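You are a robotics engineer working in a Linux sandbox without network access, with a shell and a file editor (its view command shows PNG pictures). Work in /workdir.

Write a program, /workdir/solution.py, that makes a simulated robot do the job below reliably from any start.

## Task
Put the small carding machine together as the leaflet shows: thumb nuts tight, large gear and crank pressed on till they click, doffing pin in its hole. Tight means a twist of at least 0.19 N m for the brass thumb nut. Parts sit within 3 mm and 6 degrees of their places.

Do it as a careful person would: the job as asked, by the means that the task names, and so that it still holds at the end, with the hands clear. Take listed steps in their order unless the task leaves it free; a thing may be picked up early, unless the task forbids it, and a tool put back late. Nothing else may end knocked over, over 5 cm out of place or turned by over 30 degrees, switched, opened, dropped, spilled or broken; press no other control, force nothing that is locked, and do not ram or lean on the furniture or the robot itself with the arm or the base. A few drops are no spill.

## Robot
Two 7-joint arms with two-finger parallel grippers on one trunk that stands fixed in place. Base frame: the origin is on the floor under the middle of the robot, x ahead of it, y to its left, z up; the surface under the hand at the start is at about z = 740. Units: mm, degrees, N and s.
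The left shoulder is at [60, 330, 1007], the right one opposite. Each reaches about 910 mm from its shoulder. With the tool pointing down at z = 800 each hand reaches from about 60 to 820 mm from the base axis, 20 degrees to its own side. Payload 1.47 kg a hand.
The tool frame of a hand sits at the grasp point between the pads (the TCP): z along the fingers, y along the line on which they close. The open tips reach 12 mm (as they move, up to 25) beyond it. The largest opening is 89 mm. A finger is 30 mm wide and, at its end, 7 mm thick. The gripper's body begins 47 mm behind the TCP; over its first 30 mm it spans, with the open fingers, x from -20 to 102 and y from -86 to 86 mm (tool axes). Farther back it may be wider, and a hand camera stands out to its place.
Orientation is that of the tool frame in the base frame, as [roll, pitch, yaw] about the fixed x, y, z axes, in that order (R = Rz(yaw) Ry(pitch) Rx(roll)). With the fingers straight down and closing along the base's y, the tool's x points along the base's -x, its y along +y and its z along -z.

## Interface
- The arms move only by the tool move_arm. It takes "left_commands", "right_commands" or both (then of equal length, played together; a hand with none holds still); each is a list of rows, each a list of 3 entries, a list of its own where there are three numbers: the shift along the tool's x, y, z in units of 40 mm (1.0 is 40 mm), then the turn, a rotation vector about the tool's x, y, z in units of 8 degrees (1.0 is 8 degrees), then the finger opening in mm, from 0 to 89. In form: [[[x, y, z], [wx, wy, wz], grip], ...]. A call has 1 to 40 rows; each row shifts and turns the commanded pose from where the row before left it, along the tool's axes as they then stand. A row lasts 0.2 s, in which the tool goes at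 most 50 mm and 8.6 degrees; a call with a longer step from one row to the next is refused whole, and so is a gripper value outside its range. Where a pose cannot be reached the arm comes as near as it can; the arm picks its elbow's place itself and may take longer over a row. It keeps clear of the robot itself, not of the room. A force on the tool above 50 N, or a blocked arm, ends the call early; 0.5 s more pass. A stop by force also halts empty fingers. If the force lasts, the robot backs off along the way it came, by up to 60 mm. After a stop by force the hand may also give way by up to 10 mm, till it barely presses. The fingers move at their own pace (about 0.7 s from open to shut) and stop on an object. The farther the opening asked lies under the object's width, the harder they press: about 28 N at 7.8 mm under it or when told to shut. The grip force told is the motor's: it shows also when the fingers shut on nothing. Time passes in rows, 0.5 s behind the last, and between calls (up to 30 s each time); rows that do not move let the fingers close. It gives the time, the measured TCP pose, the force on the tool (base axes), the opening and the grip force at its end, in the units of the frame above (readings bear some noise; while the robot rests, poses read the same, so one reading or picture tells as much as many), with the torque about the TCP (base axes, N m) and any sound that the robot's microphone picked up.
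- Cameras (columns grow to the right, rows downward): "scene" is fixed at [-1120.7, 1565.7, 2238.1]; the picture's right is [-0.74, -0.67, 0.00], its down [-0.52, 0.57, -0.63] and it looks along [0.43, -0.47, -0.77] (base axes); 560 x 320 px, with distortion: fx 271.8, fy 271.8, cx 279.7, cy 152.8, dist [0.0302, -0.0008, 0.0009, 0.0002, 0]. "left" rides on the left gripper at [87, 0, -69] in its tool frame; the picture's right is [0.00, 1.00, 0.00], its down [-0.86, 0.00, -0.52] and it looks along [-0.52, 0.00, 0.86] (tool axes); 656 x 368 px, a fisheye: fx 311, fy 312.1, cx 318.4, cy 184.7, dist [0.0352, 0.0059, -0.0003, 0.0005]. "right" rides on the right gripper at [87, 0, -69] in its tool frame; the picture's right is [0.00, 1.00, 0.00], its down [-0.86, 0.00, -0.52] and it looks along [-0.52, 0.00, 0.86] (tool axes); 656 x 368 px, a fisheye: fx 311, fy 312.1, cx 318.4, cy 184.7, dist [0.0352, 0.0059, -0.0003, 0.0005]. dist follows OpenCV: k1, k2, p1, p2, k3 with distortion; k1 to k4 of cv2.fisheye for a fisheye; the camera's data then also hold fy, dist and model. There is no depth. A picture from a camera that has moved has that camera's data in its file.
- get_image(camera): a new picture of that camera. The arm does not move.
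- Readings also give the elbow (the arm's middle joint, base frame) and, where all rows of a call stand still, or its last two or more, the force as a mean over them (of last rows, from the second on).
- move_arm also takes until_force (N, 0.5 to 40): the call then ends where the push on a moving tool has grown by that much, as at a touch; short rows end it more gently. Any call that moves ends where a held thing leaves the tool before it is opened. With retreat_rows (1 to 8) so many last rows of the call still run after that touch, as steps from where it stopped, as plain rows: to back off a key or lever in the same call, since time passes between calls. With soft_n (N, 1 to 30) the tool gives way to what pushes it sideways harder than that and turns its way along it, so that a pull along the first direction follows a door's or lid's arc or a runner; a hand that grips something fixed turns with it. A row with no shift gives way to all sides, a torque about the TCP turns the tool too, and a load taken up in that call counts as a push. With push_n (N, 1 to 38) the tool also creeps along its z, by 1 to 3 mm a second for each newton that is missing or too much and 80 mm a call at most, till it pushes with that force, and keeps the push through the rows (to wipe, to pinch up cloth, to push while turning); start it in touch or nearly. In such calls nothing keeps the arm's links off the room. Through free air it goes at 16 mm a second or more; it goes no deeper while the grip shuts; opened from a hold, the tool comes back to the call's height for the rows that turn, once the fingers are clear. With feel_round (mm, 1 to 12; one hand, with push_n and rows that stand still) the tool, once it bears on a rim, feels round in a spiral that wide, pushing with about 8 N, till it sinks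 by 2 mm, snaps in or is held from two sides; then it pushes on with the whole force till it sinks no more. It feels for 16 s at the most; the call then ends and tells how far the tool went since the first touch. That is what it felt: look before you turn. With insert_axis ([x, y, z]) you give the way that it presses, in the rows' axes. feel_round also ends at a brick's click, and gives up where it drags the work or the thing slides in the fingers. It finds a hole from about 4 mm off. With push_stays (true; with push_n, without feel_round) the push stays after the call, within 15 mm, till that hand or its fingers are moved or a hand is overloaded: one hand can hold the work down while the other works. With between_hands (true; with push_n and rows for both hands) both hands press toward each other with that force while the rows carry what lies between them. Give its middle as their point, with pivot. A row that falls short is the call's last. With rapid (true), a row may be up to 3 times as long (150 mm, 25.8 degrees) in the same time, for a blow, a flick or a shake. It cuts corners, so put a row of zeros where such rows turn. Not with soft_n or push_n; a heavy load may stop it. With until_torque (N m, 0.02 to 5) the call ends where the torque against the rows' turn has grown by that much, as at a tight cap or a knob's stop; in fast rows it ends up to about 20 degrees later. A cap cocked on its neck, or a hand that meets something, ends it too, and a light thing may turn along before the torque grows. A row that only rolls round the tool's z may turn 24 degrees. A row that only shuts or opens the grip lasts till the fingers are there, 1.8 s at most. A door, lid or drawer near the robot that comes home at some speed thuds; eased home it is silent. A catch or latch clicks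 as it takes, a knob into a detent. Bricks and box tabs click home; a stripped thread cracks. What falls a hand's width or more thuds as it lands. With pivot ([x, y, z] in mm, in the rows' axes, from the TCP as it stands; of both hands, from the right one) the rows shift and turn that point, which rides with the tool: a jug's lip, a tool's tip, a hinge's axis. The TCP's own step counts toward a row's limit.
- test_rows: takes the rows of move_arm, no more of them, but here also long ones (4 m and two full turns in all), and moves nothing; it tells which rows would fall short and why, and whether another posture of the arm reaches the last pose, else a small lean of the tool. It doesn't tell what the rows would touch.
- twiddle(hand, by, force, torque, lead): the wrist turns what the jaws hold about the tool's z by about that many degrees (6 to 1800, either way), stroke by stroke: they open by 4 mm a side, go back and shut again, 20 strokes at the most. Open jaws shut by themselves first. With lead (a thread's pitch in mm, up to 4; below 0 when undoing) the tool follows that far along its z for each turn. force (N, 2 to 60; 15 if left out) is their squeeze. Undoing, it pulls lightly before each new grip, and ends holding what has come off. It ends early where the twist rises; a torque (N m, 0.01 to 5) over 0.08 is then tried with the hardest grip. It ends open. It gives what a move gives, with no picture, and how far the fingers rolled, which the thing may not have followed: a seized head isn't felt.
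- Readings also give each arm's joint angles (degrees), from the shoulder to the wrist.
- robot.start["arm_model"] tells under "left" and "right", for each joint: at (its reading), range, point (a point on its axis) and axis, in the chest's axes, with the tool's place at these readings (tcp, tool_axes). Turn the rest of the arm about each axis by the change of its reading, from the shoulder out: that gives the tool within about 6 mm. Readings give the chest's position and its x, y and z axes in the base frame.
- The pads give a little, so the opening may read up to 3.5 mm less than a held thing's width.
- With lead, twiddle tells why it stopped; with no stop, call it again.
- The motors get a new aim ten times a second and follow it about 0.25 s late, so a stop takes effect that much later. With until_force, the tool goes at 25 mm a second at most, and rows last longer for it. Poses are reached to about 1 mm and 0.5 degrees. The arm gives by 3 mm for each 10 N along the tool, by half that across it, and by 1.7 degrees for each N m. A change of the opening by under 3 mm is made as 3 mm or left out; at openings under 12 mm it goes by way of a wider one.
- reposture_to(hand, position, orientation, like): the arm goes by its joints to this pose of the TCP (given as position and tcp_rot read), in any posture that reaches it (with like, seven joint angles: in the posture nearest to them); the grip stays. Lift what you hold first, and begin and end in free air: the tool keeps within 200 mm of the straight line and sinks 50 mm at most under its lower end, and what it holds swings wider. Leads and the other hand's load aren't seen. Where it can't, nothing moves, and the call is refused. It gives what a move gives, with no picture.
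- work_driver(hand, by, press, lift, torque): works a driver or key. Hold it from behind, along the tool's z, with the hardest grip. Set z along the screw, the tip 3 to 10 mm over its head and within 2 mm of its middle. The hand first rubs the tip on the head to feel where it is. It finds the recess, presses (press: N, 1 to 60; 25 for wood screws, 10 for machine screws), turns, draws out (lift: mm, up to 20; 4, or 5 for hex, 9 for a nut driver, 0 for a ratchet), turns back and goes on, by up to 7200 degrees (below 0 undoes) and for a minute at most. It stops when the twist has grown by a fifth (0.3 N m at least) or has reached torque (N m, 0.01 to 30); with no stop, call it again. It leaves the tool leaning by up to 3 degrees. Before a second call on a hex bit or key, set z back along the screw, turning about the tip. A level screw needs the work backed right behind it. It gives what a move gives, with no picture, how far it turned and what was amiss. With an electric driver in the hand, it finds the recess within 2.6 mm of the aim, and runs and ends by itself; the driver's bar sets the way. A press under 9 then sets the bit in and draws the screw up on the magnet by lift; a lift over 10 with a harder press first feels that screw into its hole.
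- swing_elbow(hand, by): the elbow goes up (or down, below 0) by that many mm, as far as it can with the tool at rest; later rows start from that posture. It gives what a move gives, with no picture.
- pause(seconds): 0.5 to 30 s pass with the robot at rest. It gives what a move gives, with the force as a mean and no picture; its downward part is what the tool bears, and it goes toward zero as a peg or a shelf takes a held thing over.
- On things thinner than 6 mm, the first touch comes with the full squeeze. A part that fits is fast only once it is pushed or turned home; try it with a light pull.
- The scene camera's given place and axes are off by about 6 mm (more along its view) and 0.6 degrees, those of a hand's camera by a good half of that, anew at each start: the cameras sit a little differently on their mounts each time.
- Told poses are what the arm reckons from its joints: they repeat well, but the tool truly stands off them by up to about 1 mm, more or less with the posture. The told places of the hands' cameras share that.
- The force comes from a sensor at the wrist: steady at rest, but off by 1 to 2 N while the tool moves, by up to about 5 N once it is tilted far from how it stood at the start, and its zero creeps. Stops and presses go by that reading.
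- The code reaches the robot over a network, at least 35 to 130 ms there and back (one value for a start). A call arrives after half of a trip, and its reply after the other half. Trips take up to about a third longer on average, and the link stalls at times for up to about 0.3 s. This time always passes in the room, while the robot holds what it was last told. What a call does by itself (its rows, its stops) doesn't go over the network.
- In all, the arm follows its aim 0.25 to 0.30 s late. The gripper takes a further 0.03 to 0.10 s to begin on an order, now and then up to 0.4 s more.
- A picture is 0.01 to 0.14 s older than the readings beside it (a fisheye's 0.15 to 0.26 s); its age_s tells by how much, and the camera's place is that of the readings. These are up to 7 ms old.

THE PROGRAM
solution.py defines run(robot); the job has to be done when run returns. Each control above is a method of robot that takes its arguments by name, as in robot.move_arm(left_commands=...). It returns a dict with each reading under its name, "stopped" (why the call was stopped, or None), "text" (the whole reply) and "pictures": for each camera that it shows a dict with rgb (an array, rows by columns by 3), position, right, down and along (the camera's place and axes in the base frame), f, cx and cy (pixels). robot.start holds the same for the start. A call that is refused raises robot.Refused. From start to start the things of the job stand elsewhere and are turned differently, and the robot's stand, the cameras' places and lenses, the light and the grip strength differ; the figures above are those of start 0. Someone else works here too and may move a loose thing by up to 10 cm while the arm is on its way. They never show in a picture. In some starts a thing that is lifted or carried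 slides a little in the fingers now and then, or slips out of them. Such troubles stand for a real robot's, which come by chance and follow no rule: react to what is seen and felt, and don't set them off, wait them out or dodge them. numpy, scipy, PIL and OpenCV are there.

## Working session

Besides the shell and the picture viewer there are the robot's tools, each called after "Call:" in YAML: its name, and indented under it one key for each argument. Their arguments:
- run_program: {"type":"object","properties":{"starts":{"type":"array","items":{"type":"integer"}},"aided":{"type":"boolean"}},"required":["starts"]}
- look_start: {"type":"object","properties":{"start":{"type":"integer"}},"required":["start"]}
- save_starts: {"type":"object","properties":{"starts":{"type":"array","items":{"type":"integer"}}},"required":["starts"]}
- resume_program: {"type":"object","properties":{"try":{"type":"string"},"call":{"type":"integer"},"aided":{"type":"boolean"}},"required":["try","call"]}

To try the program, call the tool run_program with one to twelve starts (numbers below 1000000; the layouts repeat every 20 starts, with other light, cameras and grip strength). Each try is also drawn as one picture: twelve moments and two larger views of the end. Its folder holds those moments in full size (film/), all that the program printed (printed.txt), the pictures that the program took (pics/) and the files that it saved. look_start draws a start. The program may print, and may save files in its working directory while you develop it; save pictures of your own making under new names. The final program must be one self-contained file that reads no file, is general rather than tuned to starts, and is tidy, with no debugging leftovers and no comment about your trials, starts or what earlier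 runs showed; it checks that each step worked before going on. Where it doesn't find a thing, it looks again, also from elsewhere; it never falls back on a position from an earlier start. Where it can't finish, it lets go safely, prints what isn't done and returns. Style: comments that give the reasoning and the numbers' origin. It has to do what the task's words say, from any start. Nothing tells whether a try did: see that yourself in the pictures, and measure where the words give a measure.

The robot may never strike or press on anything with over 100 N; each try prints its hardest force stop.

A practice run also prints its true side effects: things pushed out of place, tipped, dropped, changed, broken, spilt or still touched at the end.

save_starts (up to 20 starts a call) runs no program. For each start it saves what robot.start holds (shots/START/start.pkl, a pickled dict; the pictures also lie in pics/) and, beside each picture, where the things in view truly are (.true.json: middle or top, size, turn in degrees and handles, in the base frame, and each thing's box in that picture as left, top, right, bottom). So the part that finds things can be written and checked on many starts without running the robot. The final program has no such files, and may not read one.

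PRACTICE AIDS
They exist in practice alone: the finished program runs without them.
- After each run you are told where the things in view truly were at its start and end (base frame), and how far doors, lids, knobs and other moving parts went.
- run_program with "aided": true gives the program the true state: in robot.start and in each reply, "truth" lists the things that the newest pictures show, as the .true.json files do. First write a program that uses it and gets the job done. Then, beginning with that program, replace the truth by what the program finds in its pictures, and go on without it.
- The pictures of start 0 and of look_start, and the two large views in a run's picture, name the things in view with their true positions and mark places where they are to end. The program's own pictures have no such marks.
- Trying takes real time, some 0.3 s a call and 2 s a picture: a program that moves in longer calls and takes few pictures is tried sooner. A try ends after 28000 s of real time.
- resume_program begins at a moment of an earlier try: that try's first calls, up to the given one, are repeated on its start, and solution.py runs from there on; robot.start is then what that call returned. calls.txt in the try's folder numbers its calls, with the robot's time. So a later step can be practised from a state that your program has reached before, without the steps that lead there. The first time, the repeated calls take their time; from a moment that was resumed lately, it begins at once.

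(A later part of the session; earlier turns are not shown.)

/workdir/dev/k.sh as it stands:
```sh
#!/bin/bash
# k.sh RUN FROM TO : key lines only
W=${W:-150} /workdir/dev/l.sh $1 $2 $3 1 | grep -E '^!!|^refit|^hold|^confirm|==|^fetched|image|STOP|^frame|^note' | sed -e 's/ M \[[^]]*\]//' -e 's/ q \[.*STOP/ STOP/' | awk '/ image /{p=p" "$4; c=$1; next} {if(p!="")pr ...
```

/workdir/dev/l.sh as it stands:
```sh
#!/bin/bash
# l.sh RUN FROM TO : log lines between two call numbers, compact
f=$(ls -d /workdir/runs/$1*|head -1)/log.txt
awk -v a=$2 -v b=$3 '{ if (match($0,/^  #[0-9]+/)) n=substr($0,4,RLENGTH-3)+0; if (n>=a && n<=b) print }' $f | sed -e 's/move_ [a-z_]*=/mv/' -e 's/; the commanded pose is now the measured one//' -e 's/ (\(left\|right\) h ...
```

Call:
run_program:
  starts: [140,141,143,149,152,153,154,155,156,157,158,159]

```text
start 140: the program ran to its end; ended at 2094 s after 986 calls; force stops 0; side effects: none; picture: runs/027_start140/film.png
truly, at the start (base frame, mm): carder frame middle [530.0, -68.0, 792.0], turned -17.0 degrees; bronze bearing block middle [461.0, 321.0, 757.0], turned -90.0 degrees; bronze bearing block middle [416.0, 260.0, 757.0], turned -90.0 degrees; bronze bearing block middle [406.0, 320.0, 757.0], turned -90.0 degrees; bronze bearing block middle [362.0, 215.0, 757.0], turned -90.0 degrees; white feed pan middle [601.0, 245.0, 767.0], turned -90.0 degrees; small toothed roller middle [541.0, -279.0, 767.0], turned -80.0 degrees; large toothed drum middle [555.0, -404.0, 800.0], turned -80.0 degrees; dark cap rail middle [521.0, 420.0, 759.0], turned 0.0 degrees; black brush post middle [481.0, 281.0, 795.0], turned -90.0 degrees; dark cap rail middle [521.0, 376.0, 759.0], turned 0.0 degrees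; black brush post middle [482.0, 245.0, 795.0], turned -90.0 degrees; small orange gear middle [431.0, -433.0, 755.0], turned 179.0 degrees; small packing brush middle [578.0, 330.0, 760.0], turned -90.0 degrees; red doffing pin middle [483.0, 207.0, 805.0], turned -90.0 degrees; brass thumb nut middle [353.0, 417.0, 755.0], turned -90.0 degrees
truly, at the end (base frame, mm): carder frame middle [488.0, 71.0, 792.0], turned 1.0 degrees; bronze bearing block middle [468.0, 132.0, 813.0], turned 1.0 degrees; bronze bearing block middle [547.0, 134.0, 813.0], turned -179.0 degrees; bronze bearing block middle [470.0, 9.0, 813.0], turned 1.0 degrees; white feed pan middle [391.0, 69.0, 811.0], turned 1.0 degrees; small toothed roller middle [469.0, 64.0, 818.0], turned 1.0 degrees; large toothed drum middle [548.0, 58.0, 818.0], turned 1.0 degrees; dark cap rail middle [511.0, 11.0, 830.0], turned 2.0 degrees; black brush post middle [546.0, 133.0, 861.0], turned -88.0 degrees; dark cap rail middle [506.0, 133.0, 830.0], turned 2.0 degrees; black brush post middle [550.0, 11.0, 861.0], turned 106.0 degrees; small orange gear middle [550.0, -11.0, 818.0], turned -179.0 degrees; small packing brush middle [548.0, 72.0, 887.0], turned -179.0 degrees; red doffing pin middle [344.0, 129.0, 828.0], turned 106.0 degrees; brass thumb nut middle [390.0, 8.0, 845.0], turned 154.0 degrees; brass thumb nut middle [627.0, 135.0, 845.0], turned 179.0 degrees
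#981 done 21

start 141: the program ran to its end; ended at 2333 s after 1108 calls; force stops 0; side effects: none; picture: runs/027_start141/film.png
truly, at the start (base frame, mm): carder frame middle [516.0, 101.0, 792.0], turned 49.0 degrees; bronze bearing block middle [502.0, 420.0, 757.0], turned -90.0 degrees; bronze bearing block middle [465.0, 337.0, 757.0], turned -144.0 degrees; bronze bearing block middle [447.0, 420.0, 757.0], turned -90.0 degrees; bronze bearing block middle [402.0, 315.0, 757.0], turned -90.0 degrees; white feed pan middle [641.0, 344.0, 767.0], turned -90.0 degrees; small toothed roller middle [618.0, -210.0, 767.0], turned -96.0 degrees; large toothed drum middle [598.0, -334.0, 800.0], turned -96.0 degrees; dark cap rail middle [562.0, 519.0, 759.0], turned 0.0 degrees; black brush post middle [522.0, 380.0, 795.0], turned -90.0 degrees; dark cap rail middle [562.0, 475.0, 759.0], turned 0.0 degrees; black brush post middle [522.0, 344.0, 795.0], turned -90.0 degrees; small orange gear middle [473.0, -302.0, 755.0], turned 178.0 degrees; small packing brush middle [619.0, 429.0, 760.0], turned -90.0 degrees; red doffing pin middle [524.0, 306.0, 805.0], turned -90.0 degrees; brass thumb nut middle [403.0, 558.0, 751.0], turned -174.0 degrees
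truly, at the end (base frame, mm): carder frame middle [526.0, 144.0, 792.0], turned -4.0 degrees; bronze bearing block middle [512.0, 206.0, 813.0], turned 176.0 degrees; bronze bearing block middle [591.0, 201.0, 813.0], turned 176.0 degrees; bronze bearing block middle [502.0, 84.0, 813.0], turned 176.0 degrees; white feed pan middle [430.0, 151.0, 812.0], turned -4.0 degrees; small toothed roller middle [507.0, 138.0, 818.0], turned 176.0 degrees; large toothed drum middle [584.0, 125.0, 818.0], turned -5.0 degrees; dark cap rail middle [541.0, 82.0, 830.0], turned -4.0 degrees; black brush post middle [590.0, 200.0, 861.0], turned 10.0 degrees; dark cap rail middle [551.0, 203.0, 830.0], turned -4.0 degrees; black brush post middle [581.0, 78.0, 861.0], turned 101.0 degrees; small orange gear middle [578.0, 56.0, 818.0], turned 175.0 degrees; small packing brush middle [586.0, 139.0, 887.0], turned 176.0 degrees; red doffing pin middle [387.0, 216.0, 828.0], turned 101.0 degrees; brass thumb nut middle [661.0, 72.0, 845.0], turned -158.0 degrees; brass thumb nut middle [422.0, 91.0, 845.0], turned 90.0 degrees
#395 right arm did not get through: out of reach.
#429 right arm did not get through: stopped (right hand): the held thing left the tool; the com
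#1103 done 21

start 143: the program ran to its end; ended at 567 s after 374 calls; force stops 0; side effects: none; picture: runs/027_start143/film.png
truly, at the start (base frame, mm): carder frame middle [434.0, 1.0, 792.0], turned -162.0 degrees; bronze bearing block middle [402.0, 320.0, 757.0], turned -90.0 degrees; bronze bearing block middle [382.0, 272.0, 757.0], turned 23.0 degrees; bronze bearing block middle [347.0, 320.0, 757.0], turned -90.0 degrees; bronze bearing block middle [302.0, 215.0, 757.0], turned -90.0 degrees; white feed pan middle [541.0, 244.0, 767.0], turned -90.0 degrees; small toothed roller middle [521.0, -218.0, 767.0], turned -93.0 degrees; large toothed drum middle [507.0, -342.0, 800.0], turned -93.0 degrees; dark cap rail middle [533.0, 455.0, 746.0], turned 0.0 degrees; black brush post middle [422.0, 280.0, 795.0], turned -90.0 degrees; dark cap rail middle [528.0, 386.0, 758.0], turned 7.0 degrees; black brush post middle [422.0, 244.0, 795.0], turned -90.0 degrees; small orange gear middle [371.0, -360.0, 755.0], turned -93.0 degrees; small packing brush middle [519.0, 329.0, 760.0], turned -90.0 degrees; red doffing pin middle [424.0, 206.0, 805.0], turned -90.0 degrees; brass thumb nut middle [278.0, 416.0, 755.0], turned -107.0 degrees
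truly, at the end (base frame, mm): carder frame middle [444.0, 63.0, 792.0], turned 5.0 degrees; bronze bearing block middle [510.0, 7.0, 813.0], turned -175.0 degrees; bronze bearing block middle [419.0, 122.0, 813.0], turned 5.0 degrees; bronze bearing block middle [430.0, 1.0, 813.0], turned -175.0 degrees; bronze bearing block middle [499.0, 129.0, 813.0], turned 5.0 degrees; white feed pan middle [347.0, 54.0, 811.0], turned 5.0 degrees; small toothed roller middle [521.0, -218.0, 767.0], turned -93.0 degrees; large toothed drum middle [507.0, -342.0, 800.0], turned -93.0 degrees; dark cap rail middle [533.0, 455.0, 746.0], turned 0.0 degrees; black brush post middle [422.0, 280.0, 795.0], turned -90.0 degrees; dark cap rail middle [528.0, 386.0, 758.0], turned 7.0 degrees; black brush post middle [422.0, 244.0, 795.0], turned -90.0 degrees; small orange gear middle [371.0, -360.0, 755.0], turned -93.0 degrees; small packing brush middle [519.0, 329.0, 760.0], turned -90.0 degrees; red doffing pin middle [424.0, 206.0, 805.0], turned -90.0 degrees; brass thumb nut middle [278.0, 416.0, 755.0], turned -107.0 degrees
#324 drum is not where it was.
#349 drum is not where it was.
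#374 STOPPED at step 6 the drum is not where it was

start 149: the program ran to its end; ended at 741 s after 466 calls; force stops 0; side effects: none; picture: runs/027_start149/film.png
truly, at the start (base frame, mm): carder frame middle [604.0, -133.0, 792.0], turned -24.0 degrees; bronze bearing block middle [552.0, 220.0, 757.0], turned -90.0 degrees; bronze bearing block middle [508.0, 126.0, 757.0], turned 163.0 degrees; bronze bearing block middle [497.0, 220.0, 757.0], turned -90.0 degrees; bronze bearing block middle [451.0, 145.0, 757.0], turned -173.0 degrees; white feed pan middle [691.0, 144.0, 767.0], turned -90.0 degrees; small toothed roller middle [660.0, -404.0, 767.0], turned -90.0 degrees; large toothed drum middle [652.0, -529.0, 800.0], turned -90.0 degrees; dark cap rail middle [612.0, 319.0, 759.0], turned 0.0 degrees; black brush post middle [572.0, 180.0, 795.0], turned -90.0 degrees; dark cap rail middle [612.0, 275.0, 759.0], turned 0.0 degrees; black brush post middle [572.0, 144.0, 795.0], turned -90.0 degrees; small orange gear middle [508.0, -543.0, 755.0], turned 53.0 degrees; small packing brush middle [669.0, 229.0, 760.0], turned -90.0 degrees; red doffing pin middle [574.0, 106.0, 805.0], turned -90.0 degrees; brass thumb nut middle [444.0, 317.0, 755.0], turned -90.0 degrees
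truly, at the end (base frame, mm): carder frame middle [571.0, 11.0, 792.0], turned 10.0 degrees; bronze bearing block middle [641.0, -38.0, 813.0], turned -169.0 degrees; bronze bearing block middle [541.0, 68.0, 813.0], turned -170.0 degrees; bronze bearing block middle [619.0, 82.0, 813.0], turned 10.0 degrees; bronze bearing block middle [563.0, -53.0, 813.0], turned -170.0 degrees; white feed pan middle [476.0, -5.0, 811.0], turned 10.0 degrees; small toothed roller middle [664.0, -404.0, 767.0], turned -90.0 degrees; large toothed drum middle [633.0, 7.0, 818.0], turned -169.0 degrees; dark cap rail middle [605.0, 332.0, 759.0], turned 2.0 degrees; black brush post middle [571.0, 195.0, 795.0], turned -86.0 degrees; dark cap rail middle [606.0, 289.0, 759.0], turned 3.0 degrees; black brush post middle [573.0, 159.0, 795.0], turned -85.0 degrees; small orange gear middle [508.0, -543.0, 755.0], turned 53.0 degrees; small packing brush middle [666.0, 245.0, 760.0], turned -88.0 degrees; red doffing pin middle [578.0, 127.0, 805.0], turned -86.0 degrees; brass thumb nut middle [438.0, 323.0, 755.0], turned -88.0 degrees
#404 frame is not where it was.
#433 frame was not found.
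#449 frame was not found.
#466 STOPPED at step 7 the frame was not found

start 152: the program ran to its end; ended at 1964 s after 802 calls; force stops 0; side effects: mini pinion is still touched; picture: runs/027_start152/film.png
truly, at the start (base frame, mm): carder frame middle [576.0, -98.0, 792.0], turned 18.0 degrees; bronze bearing block middle [552.0, 220.0, 757.0], turned -90.0 degrees; bronze bearing block middle [510.0, 130.0, 757.0], turned 162.0 degrees; bronze bearing block middle [497.0, 220.0, 757.0], turned -90.0 degrees; bronze bearing block middle [452.0, 115.0, 757.0], turned -90.0 degrees; white feed pan middle [691.0, 144.0, 767.0], turned -90.0 degrees; small toothed roller middle [667.0, -398.0, 767.0], turned -91.0 degrees; large toothed drum middle [658.0, -523.0, 800.0], turned -91.0 degrees; dark cap rail middle [612.0, 319.0, 759.0], turned 0.0 degrees; black brush post middle [572.0, 180.0, 795.0], turned -90.0 degrees; dark cap rail middle [612.0, 275.0, 759.0], turned 0.0 degrees; black brush post middle [572.0, 144.0, 795.0], turned -90.0 degrees; small orange gear middle [523.0, -546.0, 755.0], turned -91.0 degrees; small packing brush middle [669.0, 229.0, 760.0], turned -90.0 degrees; red doffing pin middle [574.0, 106.0, 805.0], turned -90.0 degrees; brass thumb nut middle [432.0, 359.0, 752.0], turned 164.0 degrees
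truly, at the end (base frame, mm): carder frame middle [542.0, -15.0, 792.0], turned 1.0 degrees; white feed pan middle [444.0, -18.0, 811.0], turned 1.0 degrees; large toothed drum middle [603.0, -29.0, 818.0], turned 1.0 degrees; dark cap rail middle [562.0, 47.0, 830.0], turned 1.0 degrees; black brush post middle [572.0, 180.0, 795.0], turned -90.0 degrees; black brush post middle [572.0, 144.0, 795.0], turned -90.0 degrees; small orange gear middle [527.0, -547.0, 790.0], turned -89.0 degrees; small packing brush middle [669.0, 229.0, 760.0], turned -90.0 degrees; red doffing pin middle [574.0, 106.0, 805.0], turned -90.0 degrees; brass thumb nut middle [681.0, 49.0, 845.0], turned -144.0 degrees; brass thumb nut middle [683.0, -73.0, 845.0], turned 54.0 degrees; large orange gear middle [497.0, -403.0, 760.0], turned -91.0 degrees; small crank middle [458.0, -525.0, 774.0], turned -1.0 degrees; carder drum tray middle [594.0, -462.0, 746.0], turned -91.0 degrees
#741 Trying again, as there is no room to hold the frame.
#771 Trying again, as there is no room to hold the frame.
#802 STOPPED at step 14 there is no room to hold the frame

start 153: the program ran to its end; ended at 3118 s after 1534 calls; force stops 0; side effects: none; picture: runs/027_start153/film.png
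truly, at the start (base frame, mm): carder frame middle [543.0, 13.0, 792.0], turned 1.0 degrees; bronze bearing block middle [502.0, 270.0, 757.0], turned -90.0 degrees; bronze bearing block middle [457.0, 210.0, 757.0], turned -90.0 degrees; bronze bearing block middle [447.0, 270.0, 757.0], turned -90.0 degrees; bronze bearing block middle [427.0, 165.0, 757.0], turned 165.0 degrees; white feed pan middle [641.0, 194.0, 767.0], turned -90.0 degrees; small toothed roller middle [610.0, -355.0, 767.0], turned -90.0 degrees; large toothed drum middle [604.0, -480.0, 800.0], turned -90.0 degrees; dark cap rail middle [562.0, 369.0, 759.0], turned 0.0 degrees; black brush post middle [522.0, 230.0, 795.0], turned -90.0 degrees; dark cap rail middle [562.0, 325.0, 759.0], turned 0.0 degrees; black brush post middle [522.0, 194.0, 795.0], turned -90.0 degrees; small orange gear middle [469.0, -506.0, 755.0], turned -90.0 degrees; small packing brush middle [619.0, 279.0, 760.0], turned -90.0 degrees; red doffing pin middle [524.0, 156.0, 805.0], turned -90.0 degrees; brass thumb nut middle [460.0, 406.0, 751.0], turned -76.0 degrees
truly, at the end (base frame, mm): carder frame middle [505.0, 26.0, 792.0], turned 2.0 degrees; bronze bearing block middle [567.0, -34.0, 813.0], turned -179.0 degrees; bronze bearing block middle [488.0, -36.0, 813.0], turned 1.0 degrees; bronze bearing block middle [484.0, 87.0, 813.0], turned 2.0 degrees; white feed pan middle [407.0, 22.0, 811.0], turned 2.0 degrees; small toothed roller middle [486.0, 18.0, 818.0], turned 1.0 degrees; large toothed drum middle [565.0, 13.0, 818.0], turned 1.0 degrees; dark cap rail middle [525.0, 87.0, 830.0], turned 1.0 degrees; black brush post middle [567.0, -33.0, 861.0], turned 106.0 degrees; dark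 cap rail middle [528.0, -34.0, 830.0], turned 1.0 degrees; black brush post middle [564.0, 88.0, 861.0], turned 105.0 degrees; small orange gear middle [567.0, -56.0, 818.0], turned 1.0 degrees; small packing brush middle [566.0, 27.0, 887.0], turned -178.0 degrees; red doffing pin middle [360.0, 83.0, 828.0], turned 17.0 degrees; brass thumb nut middle [405.0, 84.0, 845.0], turned 105.0 degrees; brass thumb nut middle [408.0, -38.0, 845.0], turned -99.0 degrees
#629 left arm did not get through: stopped (left hand): the held thing left the tool; the comma
#671 left arm did not get through: stopped (left hand): the held thing left the tool; the comma
#708 fingers met something on their way to the nut.
#903 right arm did not get through: stopped in row 4 (right hand): the held thing left the tool
#976 right arm did not get through: stopped (right hand): the held thing left the tool; the com
#1284 post is gone.
#1529 done 21

start 154: the program ran to its end; ended at 1878 s after 791 calls; force stops 0; side effects: mini pinion is still touched; picture: runs/027_start154/film.png
truly, at the start (base frame, mm): carder frame middle [495.0, -57.0, 792.0], turned -19.0 degrees; bronze bearing block middle [342.0, 422.0, 757.0], turned 12.0 degrees; bronze bearing block middle [424.0, 263.0, 757.0], turned -9.0 degrees; bronze bearing block middle [397.0, 320.0, 757.0], turned -90.0 degrees; bronze bearing block middle [362.0, 261.0, 757.0], turned -139.0 degrees; white feed pan middle [591.0, 244.0, 767.0], turned -90.0 degrees; small toothed roller middle [558.0, -286.0, 767.0], turned -81.0 degrees; large toothed drum middle [570.0, -411.0, 800.0], turned -81.0 degrees; dark cap rail middle [512.0, 419.0, 759.0], turned 0.0 degrees; black brush post middle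 [472.0, 280.0, 795.0], turned -90.0 degrees; dark cap rail middle [512.0, 375.0, 759.0], turned 0.0 degrees; black brush post middle [472.0, 244.0, 795.0], turned -90.0 degrees; small orange gear middle [425.0, -420.0, 755.0], turned -37.0 degrees; small packing brush middle [569.0, 329.0, 760.0], turned -90.0 degrees; red doffing pin middle [474.0, 206.0, 805.0], turned -90.0 degrees; brass thumb nut middle [301.0, 270.0, 751.0], turned -64.0 degrees
truly, at the end (base frame, mm): carder frame middle [484.0, 88.0, 792.0], turned 13.0 degrees; bronze bearing block middle [557.0, 42.0, 813.0], turned 13.0 degrees; bronze bearing block middle [480.0, 24.0, 813.0], turned -167.0 degrees; white feed pan middle [389.0, 66.0, 811.0], turned 13.0 degrees; small toothed roller middle [468.0, 76.0, 818.0], turned 13.0 degrees; large toothed drum middle [546.0, 87.0, 818.0], turned -167.0 degrees; dark cap rail middle [517.0, 32.0, 830.0], turned 13.0 degrees; black brush post middle [471.0, 284.0, 795.0], turned -89.0 degrees; dark cap rail middle [491.0, 152.0, 830.0], turned 13.0 degrees; black brush post middle [471.0, 248.0, 795.0], turned -89.0 degrees; small orange gear middle [423.0, -420.0, 790.0], turned -37.0 degrees; small packing brush middle [568.0, 331.0, 760.0], turned -89.0 degrees; red doffing pin middle [474.0, 208.0, 805.0], turned -89.0 degrees; brass thumb nut middle [635.0, 59.0, 845.0], turned 36.0 degrees; brass thumb nut middle [401.0, 6.0, 845.0], turned -85.0 degrees; brass thumb nut middle [607.0, 178.0, 845.0], turned -89.0 degrees
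#383 frame is not where it was.
#727 Trying again, as there is no room to hold the frame.
#759 Trying again, as there is no room to hold the frame.
#791 STOPPED at step 14 there is no room to hold the frame

start 155: the program ran to its end; ended at 2349 s after 1123 calls; force stops 0; side effects: none; picture: runs/027_start155/film.png
truly, at the start (base frame, mm): carder frame middle [478.0, -12.0, 792.0], turned -178.0 degrees; bronze bearing block middle [452.0, 370.0, 757.0], turned -90.0 degrees; bronze bearing block middle [407.0, 310.0, 757.0], turned -90.0 degrees; bronze bearing block middle [397.0, 370.0, 757.0], turned -90.0 degrees; bronze bearing block middle [352.0, 265.0, 757.0], turned -90.0 degrees; white feed pan middle [591.0, 294.0, 767.0], turned -90.0 degrees; small toothed roller middle [549.0, -208.0, 767.0], turned -96.0 degrees; large toothed drum middle [529.0, -331.0, 800.0], turned -96.0 degrees; dark cap rail middle [512.0, 469.0, 759.0], turned 0.0 degrees; black brush post middle [472.0, 330.0, 795.0], turned -90.0 degrees; dark cap rail middle [512.0, 425.0, 759.0], turned 0.0 degrees; black brush post middle [472.0, 294.0, 795.0], turned -90.0 degrees; small orange gear middle [393.0, -343.0, 755.0], turned -96.0 degrees; small packing brush middle [569.0, 379.0, 760.0], turned -90.0 degrees; red doffing pin middle [474.0, 256.0, 805.0], turned -90.0 degrees; brass thumb nut middle [344.0, 467.0, 755.0], turned -90.0 degrees
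truly, at the end (base frame, mm): carder frame middle [513.0, 114.0, 792.0], turned 0.0 degrees; bronze bearing block middle [573.0, 52.0, 813.0], turned 180.0 degrees; bronze bearing block middle [495.0, 175.0, 813.0], turned 180.0 degrees; bronze bearing block middle [494.0, 52.0, 813.0], turned 0.0 degrees; white feed pan middle [416.0, 113.0, 811.0], turned 0.0 degrees; small toothed roller middle [494.0, 105.0, 818.0], turned 0.0 degrees; large toothed drum middle [573.0, 99.0, 818.0], turned 0.0 degrees; dark cap rail middle [534.0, 52.0, 830.0], turned 0.0 degrees; black brush post middle [574.0, 52.0, 861.0], turned -90.0 degrees; dark cap rail middle [535.0, 174.0, 830.0], turned 0.0 degrees; black brush post middle [574.0, 174.0, 861.0], turned 104.0 degrees; small orange gear middle [573.0, 30.0, 818.0], turned -179.0 degrees; small packing brush middle [574.0, 113.0, 887.0], turned -180.0 degrees; red doffing pin middle [370.0, 174.0, 828.0], turned -91.0 degrees; brass thumb nut middle [414.0, 53.0, 845.0], turned 95.0 degrees; brass thumb nut middle [653.0, 174.0, 845.0], turned -76.0 degrees
#435 frame is not where it was.
#1118 done 21

start 156: the program ran to its end; ended at 2027 s after 1044 calls; force stops 0; side effects: mini nut1 is still touched; picture: runs/027_start156/film.png
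truly, at the start (base frame, mm): carder frame middle [590.0, -104.0, 792.0], turned -120.0 degrees; bronze bearing block middle [565.0, 235.0, 757.0], turned -89.0 degrees; bronze bearing block middle [528.0, 150.0, 757.0], turned 84.0 degrees; bronze bearing block middle [510.0, 234.0, 757.0], turned -89.0 degrees; bronze bearing block middle [467.0, 128.0, 757.0], turned -89.0 degrees; white feed pan middle [705.0, 161.0, 767.0], turned -89.0 degrees; small toothed roller middle [685.0, -390.0, 767.0], turned -85.0 degrees; large toothed drum middle [688.0, -515.0, 800.0], turned -85.0 degrees; dark cap rail middle [624.0, 334.0, 759.0], turned 1.0 degrees; black brush post middle [586.0, 195.0, 795.0], turned -89.0 degrees; dark cap rail middle [625.0, 290.0, 759.0], turned 1.0 degrees; black brush post middle [586.0, 159.0, 795.0], turned -89.0 degrees; small orange gear middle [543.0, -517.0, 755.0], turned -114.0 degrees; small packing brush middle [682.0, 245.0, 760.0], turned -89.0 degrees; red doffing pin middle [589.0, 121.0, 805.0], turned -89.0 degrees; brass thumb nut middle [462.0, 344.0, 755.0], turned 96.0 degrees
truly, at the end (base frame, mm): carder frame middle [560.0, -23.0, 792.0], turned 0.0 degrees; bronze bearing block middle [620.0, -84.0, 813.0], turned 180.0 degrees; bronze bearing block middle [542.0, 39.0, 813.0], turned 0.0 degrees; bronze bearing block middle [541.0, -83.0, 813.0], turned 0.0 degrees; bronze bearing block middle [620.0, 39.0, 813.0], turned 180.0 degrees; white feed pan middle [463.0, -22.0, 811.0], turned 0.0 degrees; small toothed roller middle [542.0, -30.0, 818.0], turned 0.0 degrees; large toothed drum middle [620.0, -39.0, 818.0], turned 0.0 degrees; dark cap rail middle [580.0, -83.0, 830.0], turned 0.0 degrees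; black brush post middle [586.0, 195.0, 795.0], turned -89.0 degrees; dark cap rail middle [580.0, 38.0, 830.0], turned 0.0 degrees; black brush post middle [586.0, 159.0, 795.0], turned -89.0 degrees; small orange gear middle [543.0, -517.0, 755.0], turned -114.0 degrees; small packing brush middle [682.0, 245.0, 760.0], turned -89.0 degrees; red doffing pin middle [589.0, 121.0, 805.0], turned -89.0 degrees; brass thumb nut middle [461.0, -84.0, 845.0], turned 2.0 degrees
#604 Trying again, as no way for the left arm.
#769 left arm did not get through: out of reach.
#825 Trying again, as no way for the left arm.
#917 left arm did not get through: out of reach.
#1044 STOPPED at step 13 the left arm did not get through: out of reach

start 157: the program ran to its end; ended at 520 s after 345 calls; force stops 0; side effects: none; picture: runs/027_start157/film.png
truly, at the start (base frame, mm): carder frame middle [514.0, 83.0, 792.0], turned 10.0 degrees; bronze bearing block middle [452.0, 420.0, 757.0], turned -90.0 degrees; bronze bearing block middle [407.0, 332.0, 757.0], turned -165.0 degrees; bronze bearing block middle [397.0, 420.0, 757.0], turned -90.0 degrees; bronze bearing block middle [352.0, 315.0, 757.0], turned -90.0 degrees; white feed pan middle [591.0, 344.0, 767.0], turned -90.0 degrees; small toothed roller middle [596.0, -185.0, 767.0], turned -92.0 degrees; large toothed drum middle [584.0, -310.0, 800.0], turned -92.0 degrees; dark cap rail middle [561.0, 553.0, 757.0], turned 14.0 degrees; black brush post middle [472.0, 380.0, 795.0], turned -90.0 degrees; dark cap rail middle [512.0, 475.0, 759.0], turned 0.0 degrees; black brush post middle [472.0, 344.0, 795.0], turned -90.0 degrees; small orange gear middle [448.0, -330.0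, 755.0], turned -92.0 degrees; small packing brush middle [569.0, 429.0, 760.0], turned -90.0 degrees; red doffing pin middle [474.0, 306.0, 805.0], turned -90.0 degrees; brass thumb nut middle [344.0, 517.0, 755.0], turned -90.0 degrees
truly, at the end (base frame, mm): carder frame middle [512.0, 83.0, 792.0], turned 10.0 degrees; bronze bearing block middle [582.0, 33.0, 813.0], turned -170.0 degrees; bronze bearing block middle [560.0, 154.0, 813.0], turned -170.0 degrees; bronze bearing block middle [505.0, 19.0, 813.0], turned -170.0 degrees; bronze bearing block middle [482.0, 140.0, 813.0], turned -170.0 degrees; white feed pan middle [419.0, 66.0, 813.0], turned 10.0 degrees; small toothed roller middle [596.0, -185.0, 767.0], turned -92.0 degrees; large toothed drum middle [584.0, -310.0, 800.0], turned -92.0 degrees; dark cap rail middle [561.0, 553.0, 757.0], turned 14.0 degrees; black brush post middle [472.0, 380.0, 795.0], turned -90.0 degrees; dark cap rail middle [512.0, 475.0, 759.0], turned 0.0 degrees; black brush post middle [472.0, 344.0, 795.0], turned -90.0 degrees; small orange gear middle [448.0, -330.0, 755.0], turned -92.0 degrees; small packing brush middle [569.0, 429.0, 760.0], turned -90.0 degrees; red doffing pin middle [474.0, 306.0, 805.0], turned -90.0 degrees; brass thumb nut middle [344.0, 517.0, 755.0], turned -90.0 degrees
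#297 drum is not where it was.
#321 drum is not where it was.
#345 STOPPED at step 6 the drum is not where it was

start 158: the program ran to its end; ended at 2366 s after 1060 calls; force stops 0; side effects: none; picture: runs/027_start158/film.png
truly, at the start (base frame, mm): carder frame middle [504.0, -118.0, 792.0], turned 140.0 degrees; bronze bearing block middle [460.0, 234.0, 757.0], turned -8.0 degrees; bronze bearing block middle [415.0, 165.0, 757.0], turned -89.0 degrees; bronze bearing block middle [404.0, 225.0, 757.0], turned -89.0 degrees; bronze bearing block middle [361.0, 119.0, 757.0], turned -89.0 degrees; white feed pan middle [599.0, 153.0, 767.0], turned -89.0 degrees; small toothed roller middle [550.0, -379.0, 767.0], turned -85.0 degrees; large toothed drum middle [552.0, -504.0, 800.0], turned -85.0 degrees; dark cap rail middle [516.0, 327.0, 759.0], turned 1.0 degrees; black brush post middle [479.0, 187.0, 795.0], turned -89.0 degrees; dark cap rail middle [517.0, 283.0, 759.0], turned 1.0 degrees; black brush post middle [480.0, 151.0, 795.0], turned -89.0 degrees; small orange gear middle [420.0, -539.0, 755.0], turned -85.0 degrees; small packing brush middle [575.0, 238.0, 760.0], turned -89.0 degrees; red doffing pin middle [483.0, 113.0, 805.0], turned -89.0 degrees; brass thumb nut middle [348.0, 321.0, 755.0], turned -89.0 degrees
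truly, at the end (base frame, mm): carder frame middle [484.0, -7.0, 792.0], turned 2.0 degrees; bronze bearing block middle [467.0, -69.0, 813.0], turned 2.0 degrees; bronze bearing block middle [464.0, 54.0, 813.0], turned 2.0 degrees; bronze bearing block middle [546.0, -66.0, 813.0], turned 2.0 degrees; white feed pan middle [387.0, -11.0, 811.0], turned 2.0 degrees; small toothed roller middle [465.0, -15.0, 818.0], turned 2.0 degrees; large toothed drum middle [545.0, -19.0, 818.0], turned 2.0 degrees; dark cap rail middle [507.0, -67.0, 830.0], turned 2.0 degrees; black brush post middle [543.0, 55.0, 861.0], turned -162.0 degrees; dark cap rail middle [503.0, 55.0, 830.0], turned 2.0 degrees; black brush post middle [547.0, -65.0, 861.0], turned -86.0 degrees; small orange gear middle [547.0, -88.0, 818.0], turned -178.0 degrees; small packing brush middle [545.0, -5.0, 887.0], turned -178.0 degrees; red doffing pin middle [340.0, 49.0, 828.0], turned 19.0 degrees; brass thumb nut middle [383.0, 51.0, 845.0], turned 115.0 degrees; brass thumb nut middle [622.0, 60.0, 845.0], turned 147.0 degrees
#796 right arm did not get through: stopped (right hand): the held thing left the tool; the com
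#1054 done 21

start 159: the program ran to its end; ended at 2966 s after 1419 calls; force stops 0; side effects: none; picture: runs/027_start159/film.png
truly, at the start (base frame, mm): carder frame middle [461.0, 130.0, 792.0], turned -161.0 degrees; bronze bearing block middle [391.0, 441.0, 757.0], turned -84.0 degrees; bronze bearing block middle [352.0, 377.0, 757.0], turned -84.0 degrees; bronze bearing block middle [336.0, 436.0, 757.0], turned -84.0 degrees; bronze bearing block middle [302.0, 327.0, 757.0], turned -84.0 degrees; white feed pan middle [537.0, 379.0, 767.0], turned -84.0 degrees; small toothed roller middle [530.0, -186.0, 767.0], turned -101.0 degrees; large toothed drum middle [499.0, -307.0, 800.0], turned -101.0 degrees; dark cap rail middle [441.0, 546.0, 759.0], turned 6.0 degrees; black brush post middle [415.0, 404.0, 795.0], turned -84.0 degrees; dark cap rail middle [445.0, 502.0, 759.0], turned 6.0 degrees; black brush post middle [418.0, 368.0, 795.0], turned -84.0 degrees; small orange gear middle [362.0, -307.0, 755.0], turned -101.0 degrees; small packing brush middle [506.0, 462.0, 760.0], turned -84.0 degrees; red doffing pin middle [424.0, 330.0, 805.0], turned -84.0 degrees; brass thumb nut middle [382.0, 336.0, 755.0], turned 13.0 degrees
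truly, at the end (base frame, mm): carder frame middle [455.0, 162.0, 792.0], turned 15.0 degrees; bronze bearing block middle [421.0, 217.0, 813.0], turned 15.0 degrees; bronze bearing block middle [498.0, 237.0, 813.0], turned -165.0 degrees; bronze bearing block middle [452.0, 98.0, 813.0], turned -165.0 degrees; white feed pan middle [361.0, 137.0, 811.0], turned 15.0 degrees; small toothed roller middle [438.0, 151.0, 818.0], turned 14.0 degrees; large toothed drum middle [517.0, 164.0, 818.0], turned 15.0 degrees; dark cap rail middle [459.0, 227.0, 830.0], turned 15.0 degrees; black brush post middle [498.0, 237.0, 861.0], turned -145.0 degrees; dark cap rail middle [490.0, 109.0, 830.0], turned 15.0 degrees; black brush post middle [528.0, 118.0, 861.0], turned -70.0 degrees; small orange gear middle [535.0, 97.0, 818.0], turned 15.0 degrees; small packing brush middle [514.0, 177.0, 887.0], turned -165.0 degrees; red doffing pin middle [301.0, 185.0, 828.0], turned 26.0 degrees; brass thumb nut middle [606.0, 139.0, 845.0], turned 16.0 degrees; brass thumb nut middle [375.0, 78.0, 845.0], turned 81.0 degrees
#589 roller did not go in.
#630 frame is not where it was.
#1266 pin did not go in.
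#1312 fingers did not close on the pin.
#1337 fingers did not close on the pin.
#1414 done 21
```

```bash
cd /workdir && for r in 143 157; do dev/k.sh 027_start$r 270 380 | grep -E 'drum' | cut -c1-170 | head -8; done; echo; dev/k.sh 027_start149 385 470 | cut -c1-200; echo; W=200 dev/l.sh 027_start149 392 408
```

```text
== STEP 6 drum call 293 real 719 cpu 52
(#318 P56 P57) refit drum True <[523.4,-342.8,800.8] hx-92.7 z[-0.999,0.046,0]> by [0.3,-0,1.3,-0,0.2,0.1] w 0.5 [0.44,0.49]
(#324 P58) refit drum True <[523.4,-342.5,800.3] hx-92.7 z[-0.999,0.047,0]> by [-0.1,0.3,-0.5,-0,-0,-0] w 0.49 [0.46,0.47,0.13]
!! Trying again,as the drum is not where it was.
(#343 P61 P62) refit drum True <[523.6,-342.7,800.7] hx-92.7 z[-0.999,0.047,0]> by [0.2,-0.2,0.4,0,0,-0] w 0.51 [0.43,0.52]
(#349 P63) refit drum True <[523.5,-342.6,800.5] hx-92.6 z[-0.999,0.046,0]> by [-0.1,0.1,-0.2,-0,-0,0] w 0.47 [0.42,0.52,0.1]
!! Trying again,as the drum is not where it was.
(#368 P66 P67) refit drum True <[523.5,-342.4,800.2] hx-92.7 z[-0.999,0.047,0]> by [0,0.2,-0.3,0,0,-0.1] w 0.54 [0.45,0.48]
(#291 P54 P55) refit drum True <[600.8,-310.2,800.5] hx-92 z[-0.999,0.034,0]> by [0.6,0.3,0.9,-0,0.1,0.5] w 0.5 [0.48,0.38]
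(#297 P56) refit drum True <[600.6,-310.4,800.3] hx-91.7 z[-1,0.03,0]> by [-0.1,-0.3,-0.3,-0,-0,0.2] w 0.51 [0.46,0.5,0.11]
!! Trying again,as the drum is not where it was.
(#315 P59 P60) refit drum True <[600.3,-310.5,800.7] hx-91.8 z[-1,0.031,0]> by [-0.3,-0,0.5,0,0,-0.1] w 0.52 [0.45,0.48]
(#321 P61) refit drum True <[600.2,-310.3,799.9] hx-91.7 z[-1,0.029,0]> by [-0.1,0.2,-0.8,-0,-0,0.1] w 0.52 [0.43,0.49,0.14]
!! Trying again,as the drum is not where it was.
(#339 P64 P65) refit drum True <[600.5,-310.3,800.6] hx-91.8 z[-0.999,0.032,0]> by [0.4,-0,0.7,0,0,-0.1] w 0.53 [0.45,0.49]
(#345 P66) refit drum True <[600.5,-310.3,800.1] hx-91.9 z[-0.999,0.033,0]> by [-0.1,0,-0.5,-0,-0,-0.1] w 0.52 [0.45,0.48,0.14]

(#390 P64 P65) refit roller True <[667.9,-405.5,766] hx-90.9 z[-1,0.016,0.023]> by [-0.5,-0.2,-1.4,0,1.5,-0.6] w 0.4 [0.33,0.48]
(#394 P66) refit roller True <[667.9,-405.7,765.7] hx-90.6 z[-1,0.01,0.023]> by [-0,-0.2,-0.3,0,0,0.3] w 0.43 [0.41,0.43,0.42]
fetched roller right final True tilt 15.05 goal <[541.3,-24.7,818] hx-0.6 z[-0.011,-1,-0]>
(#404 P67) hold roller [-0.19,-0.02,-0.05] [-0,-0.1,-0.01] agree [0.35,0.35] frame 0.12
!! Trying again,as the frame is not where it was.
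(#424 P68 P69) frame right False <[482,-4.7,741.3] hx-169.7 z[0.008,-0.019,1]> by [-78.3,20.2,1.3,-0.5,1.7,-169] w 0.43
(#433 P70 P71 P72) frame right False <[549,7.6,740.8] hx-169.7 z[0.003,-0.019,1]> by [67,12.2,-0.5,0,-0.3,-0] w 0.46
!! Trying again,as the frame was not found.
(#439 P73 P74) frame right False <[439,-14.3,737.9] hx10.4 z[-0.016,-0.005,1]> by [-109.9,-21.8,-2.9,1.2,2.2,-179.9] w 0.36
(#449 P75 P76 P77) frame right False <[557.6,7.8,740.5] hx-169.6 z[-0,-0.001,1]> by [118.6,22,2.6,-1.5,-0.6,179.9] w 0.43
!! Trying again,as the frame was not found.
(#456 P78 P79) frame right False <[438.8,-14.2,739] hx10.6 z[-0.01,-0.004,1]> by [-118.8,-22,-1.5,0.9,0.4,-179.8] w 0.37
(#466 P80 P81 P82) frame right False <[553,6.8,740.1] hx-169.7 z[-0,0,1]> by [114.2,21,1,-0.9,-0.3,179.7] w 0.44
!! STOPPED at step 7 the frame was not found

  #392 t597 r repos [578.8,-418.5,882.6] [-165,1.4,-1] F [-0.2,-0.3,-0.1] w 13.1 0.1 q [-15,19,0,106,16,60,-23]
  #393 t600 r mv5 [577.4,-419.3,823] [-165,1.4,-1] F [-0.4,-0.1,0] w 19.2 0.1 q [-15,24,1,109,18,53,-25]
refit roller True <[667.9,-405.7,765.7] hx-90.6 z[-1,0.01,0.023]> by [-0,-0.2,-0.3,0,0,0.3] w 0.43 [0.41,0.43,0.42]
  #395 t601 r mv3 [577.2,-412.9,800.9] [-165,1.4,-0.5] F [-0.6,0.1,-0.3] w 19.2 0.2 q [-15,26,1,110,18,50,-26]
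  #396 t603 r mv7 until_f=5 [577.5,-408.1,779.3] [-164.9,1,-0.5] F [-0.4,0.1,-0.2] w 19.2 0 q [-15,29,2,111,19,46,-27]
  #397 t604 r mv2 [577.4,-407.7,779.1] [-164.9,0.9,-0.4] F [-0.6,0.7,-0.3] w 7.7 28.1 q [-15,29,2,111,19,46,-27]
  #398 t607 r mv9 until_f=15 [576.8,-407.8,813.8] [-165,1.2,-0.5] F [-0.2,0.1,-2] w 7.7 28.1 q [-15,25,1,111,18,51,-25]
fetched roller right final True tilt 15.05 goal <[541.3,-24.7,818] hx-0.6 z[-0.011,-1,-0]>
  #399 t609 r mv4 [576.9,-408.2,915.2] [-165,1.2,-0.6] F [-0.4,-0.1,-2] w 7.7 28.4 q [-15,16,0,105,16,64,-21]
  #400 t610 r repos [563.4,-306,915] [-169.8,-1.8,30.7] F [-0.4,0.2,-2.4] w 7.7 28.1 q [-2,12,1,110,11,62,-37]
  #401 t611 r repos [551.1,-204.5,915.1] [-175.7,-2.2,61.9] F [-0.6,0.1,-2] w 7.7 28.2 q [11,11,1,112,5,59,-52]
  #402 t612 r repos [540.9,-116.1,915.5] [-179.9,-0.4,89.2] F [-0.4,-0.1,-1.6] w 7.7 28.2 q [24,13,0,109,0,58,-66]
  #403 t613 r mv4 [539.7,-114.6,885.3] [179.9,-0.2,89.6] F [-1.3,0.4,1.8] w 7.7 27.2 q [24,16,0,111,0,53,-66]
hold roller [-0.19,-0.02,-0.05] [-0,-0.1,-0.01] agree [0.35,0.35] frame 0.12
!! Trying again,as the frame is not where it was.
  #405 t616 r mv10 until_f=15 [539.5,-113.8,923.9] [179.9,0.3,89.5] F [-0.4,0,-2.1] w 7.7 28.1 q [24,13,0,108,0,59,-65]
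  #406 t621 r mv9 until_f=9 [553.2,-216.6,924.4] [-175.1,-2.4,58.3] F [-0.4,0,-1.9] w 7.7 27.7 q [16,11,-6,111,7,61,-51]
  #407 t622 r repos [553.2,-215.9,924] [-175.1,-2.4,58.3] F [-0.7,0.3,-2.2] w 7.7 27.6 q [11,11,0,111,6,61,-50]
  #408 t627 r mv9 until_f=9 [565,-318.6,923.3] [-169.1,-1.6,26.7] F [-0.3,0.1,-2.1] w 7.7 28.2 q [3,12,-7,109,13,64,-36]
```

```bash
cd /workdir && for r in 152/715/745 154/700/730; do IFS=/ read a b c <<< $r; dev/k.sh 027_start$a $b $c | cut -c1-170; grep -E '^found (rack|tray|brush|post|pin)' runs/027_start$a/log.txt; done
```

```text
(#725 P117 P118) confirm nut [-0.2,-0.1,-0.5,0.1,-0.1,0] w 0.57
confirm nut [-0.1,0.1,-0.8,0.8,-0.6,-0] w 0.57
== STEP 14 small gear call 725 real 2944 cpu 180
(#734 P119 P120) refit small gear True <[523.5,-546.2,746.5] hx141.5 z[-0,-0,1]> by [0.5,0,0.2,-0.5,0.1,141.5] w 0.53 [0.59,0.44]
(#737 P121) refit small gear True <[523.4,-546,746] hx141.5 z[-0,-0,1]> by [-0.1,0.2,-0.5,0,-0,-0] w 0.53 [0.55,0.45,0.52]
fetched small gear right final True tilt 9.9 goal <[604,-88.5,818] hx-178.8 z[0.021,-1,-0]>
!! Trying again,as there is no room to hold the frame.
found tray <[582.1,215.2,740.0] hx0.0 z[-0.0,-0.0,1.0]> 0.58
found tray <[593.9,-461.8,740.0] hx179.5 z[-0.0,0.0,1.0]> 0.58
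found brush <[669.2,229.2,746.8] hx90.0 z[-0.001,-0.001,1.0]> 0.64
found rack <[572.2,141.0,745.7] hx-0.0 z[-0.007,0.013,1.0]> 0.57
found pin <[571.5,108.0,745.0] hx0.0 z[0.038,-0.035,0.999]> 0.45
found post <[572.0,180.1,760.2] hx0.0 z[-0.001,-0.002,1.0]> 0.53
found post <[572.0,144.0,760.0] hx0.0 z[0.001,0.001,1.0]> 0.5
(#709 P118 P119) frame right True <[485,87.8,740] hx12.8 z[0,-0,1]> by [0.1,0.4,0,0,0,-0.1] w 0.57
(#719 P120 P121) refit small gear True <[425.5,-420.1,747.3] hx0 z[0,-0,1]> by [0.7,-0.1,1.7,-0.4,0.4,0] w 0.54 [0.56,0.49]
(#723 P122) refit small gear True <[425,-420,746.1] hx-0 z[-0,-0,1]> by [-0.5,0.1,-1.2,-0,-0,-0] w 0.51 [0.5,0.47,0.52]
fetched small gear right final True tilt 9.9 goal <[560.1,27.9,818] hx12.8 z[0.221,-0.975,-0]>
!! Trying again,as there is no room to hold the frame.
found tray <[481.9,315.6,740.0] hx-180.0 z[0.0,-0.0,1.0]> 0.48
found tray <[497.2,-361.4,740.0] hx8.6 z[0.0,-0.0,1.0]> 0.44
found brush <[569.4,329.4,746.3] hx90.0 z[-0.002,0.003,1.0]> 0.64
found rack <[472.2,240.9,746.2] hx0.0 z[-0.02,0.01,1.0]> 0.61
found pin <[471.5,207.9,744.4] hx0.0 z[0.031,-0.035,0.999]> 0.5
found post <[471.6,243.6,759.4] hx0.0 z[0.006,0.006,1.0]> 0.54
found post <[472.1,280.0,759.7] hx0.0 z[-0.005,-0.0,1.0]> 0.52
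```

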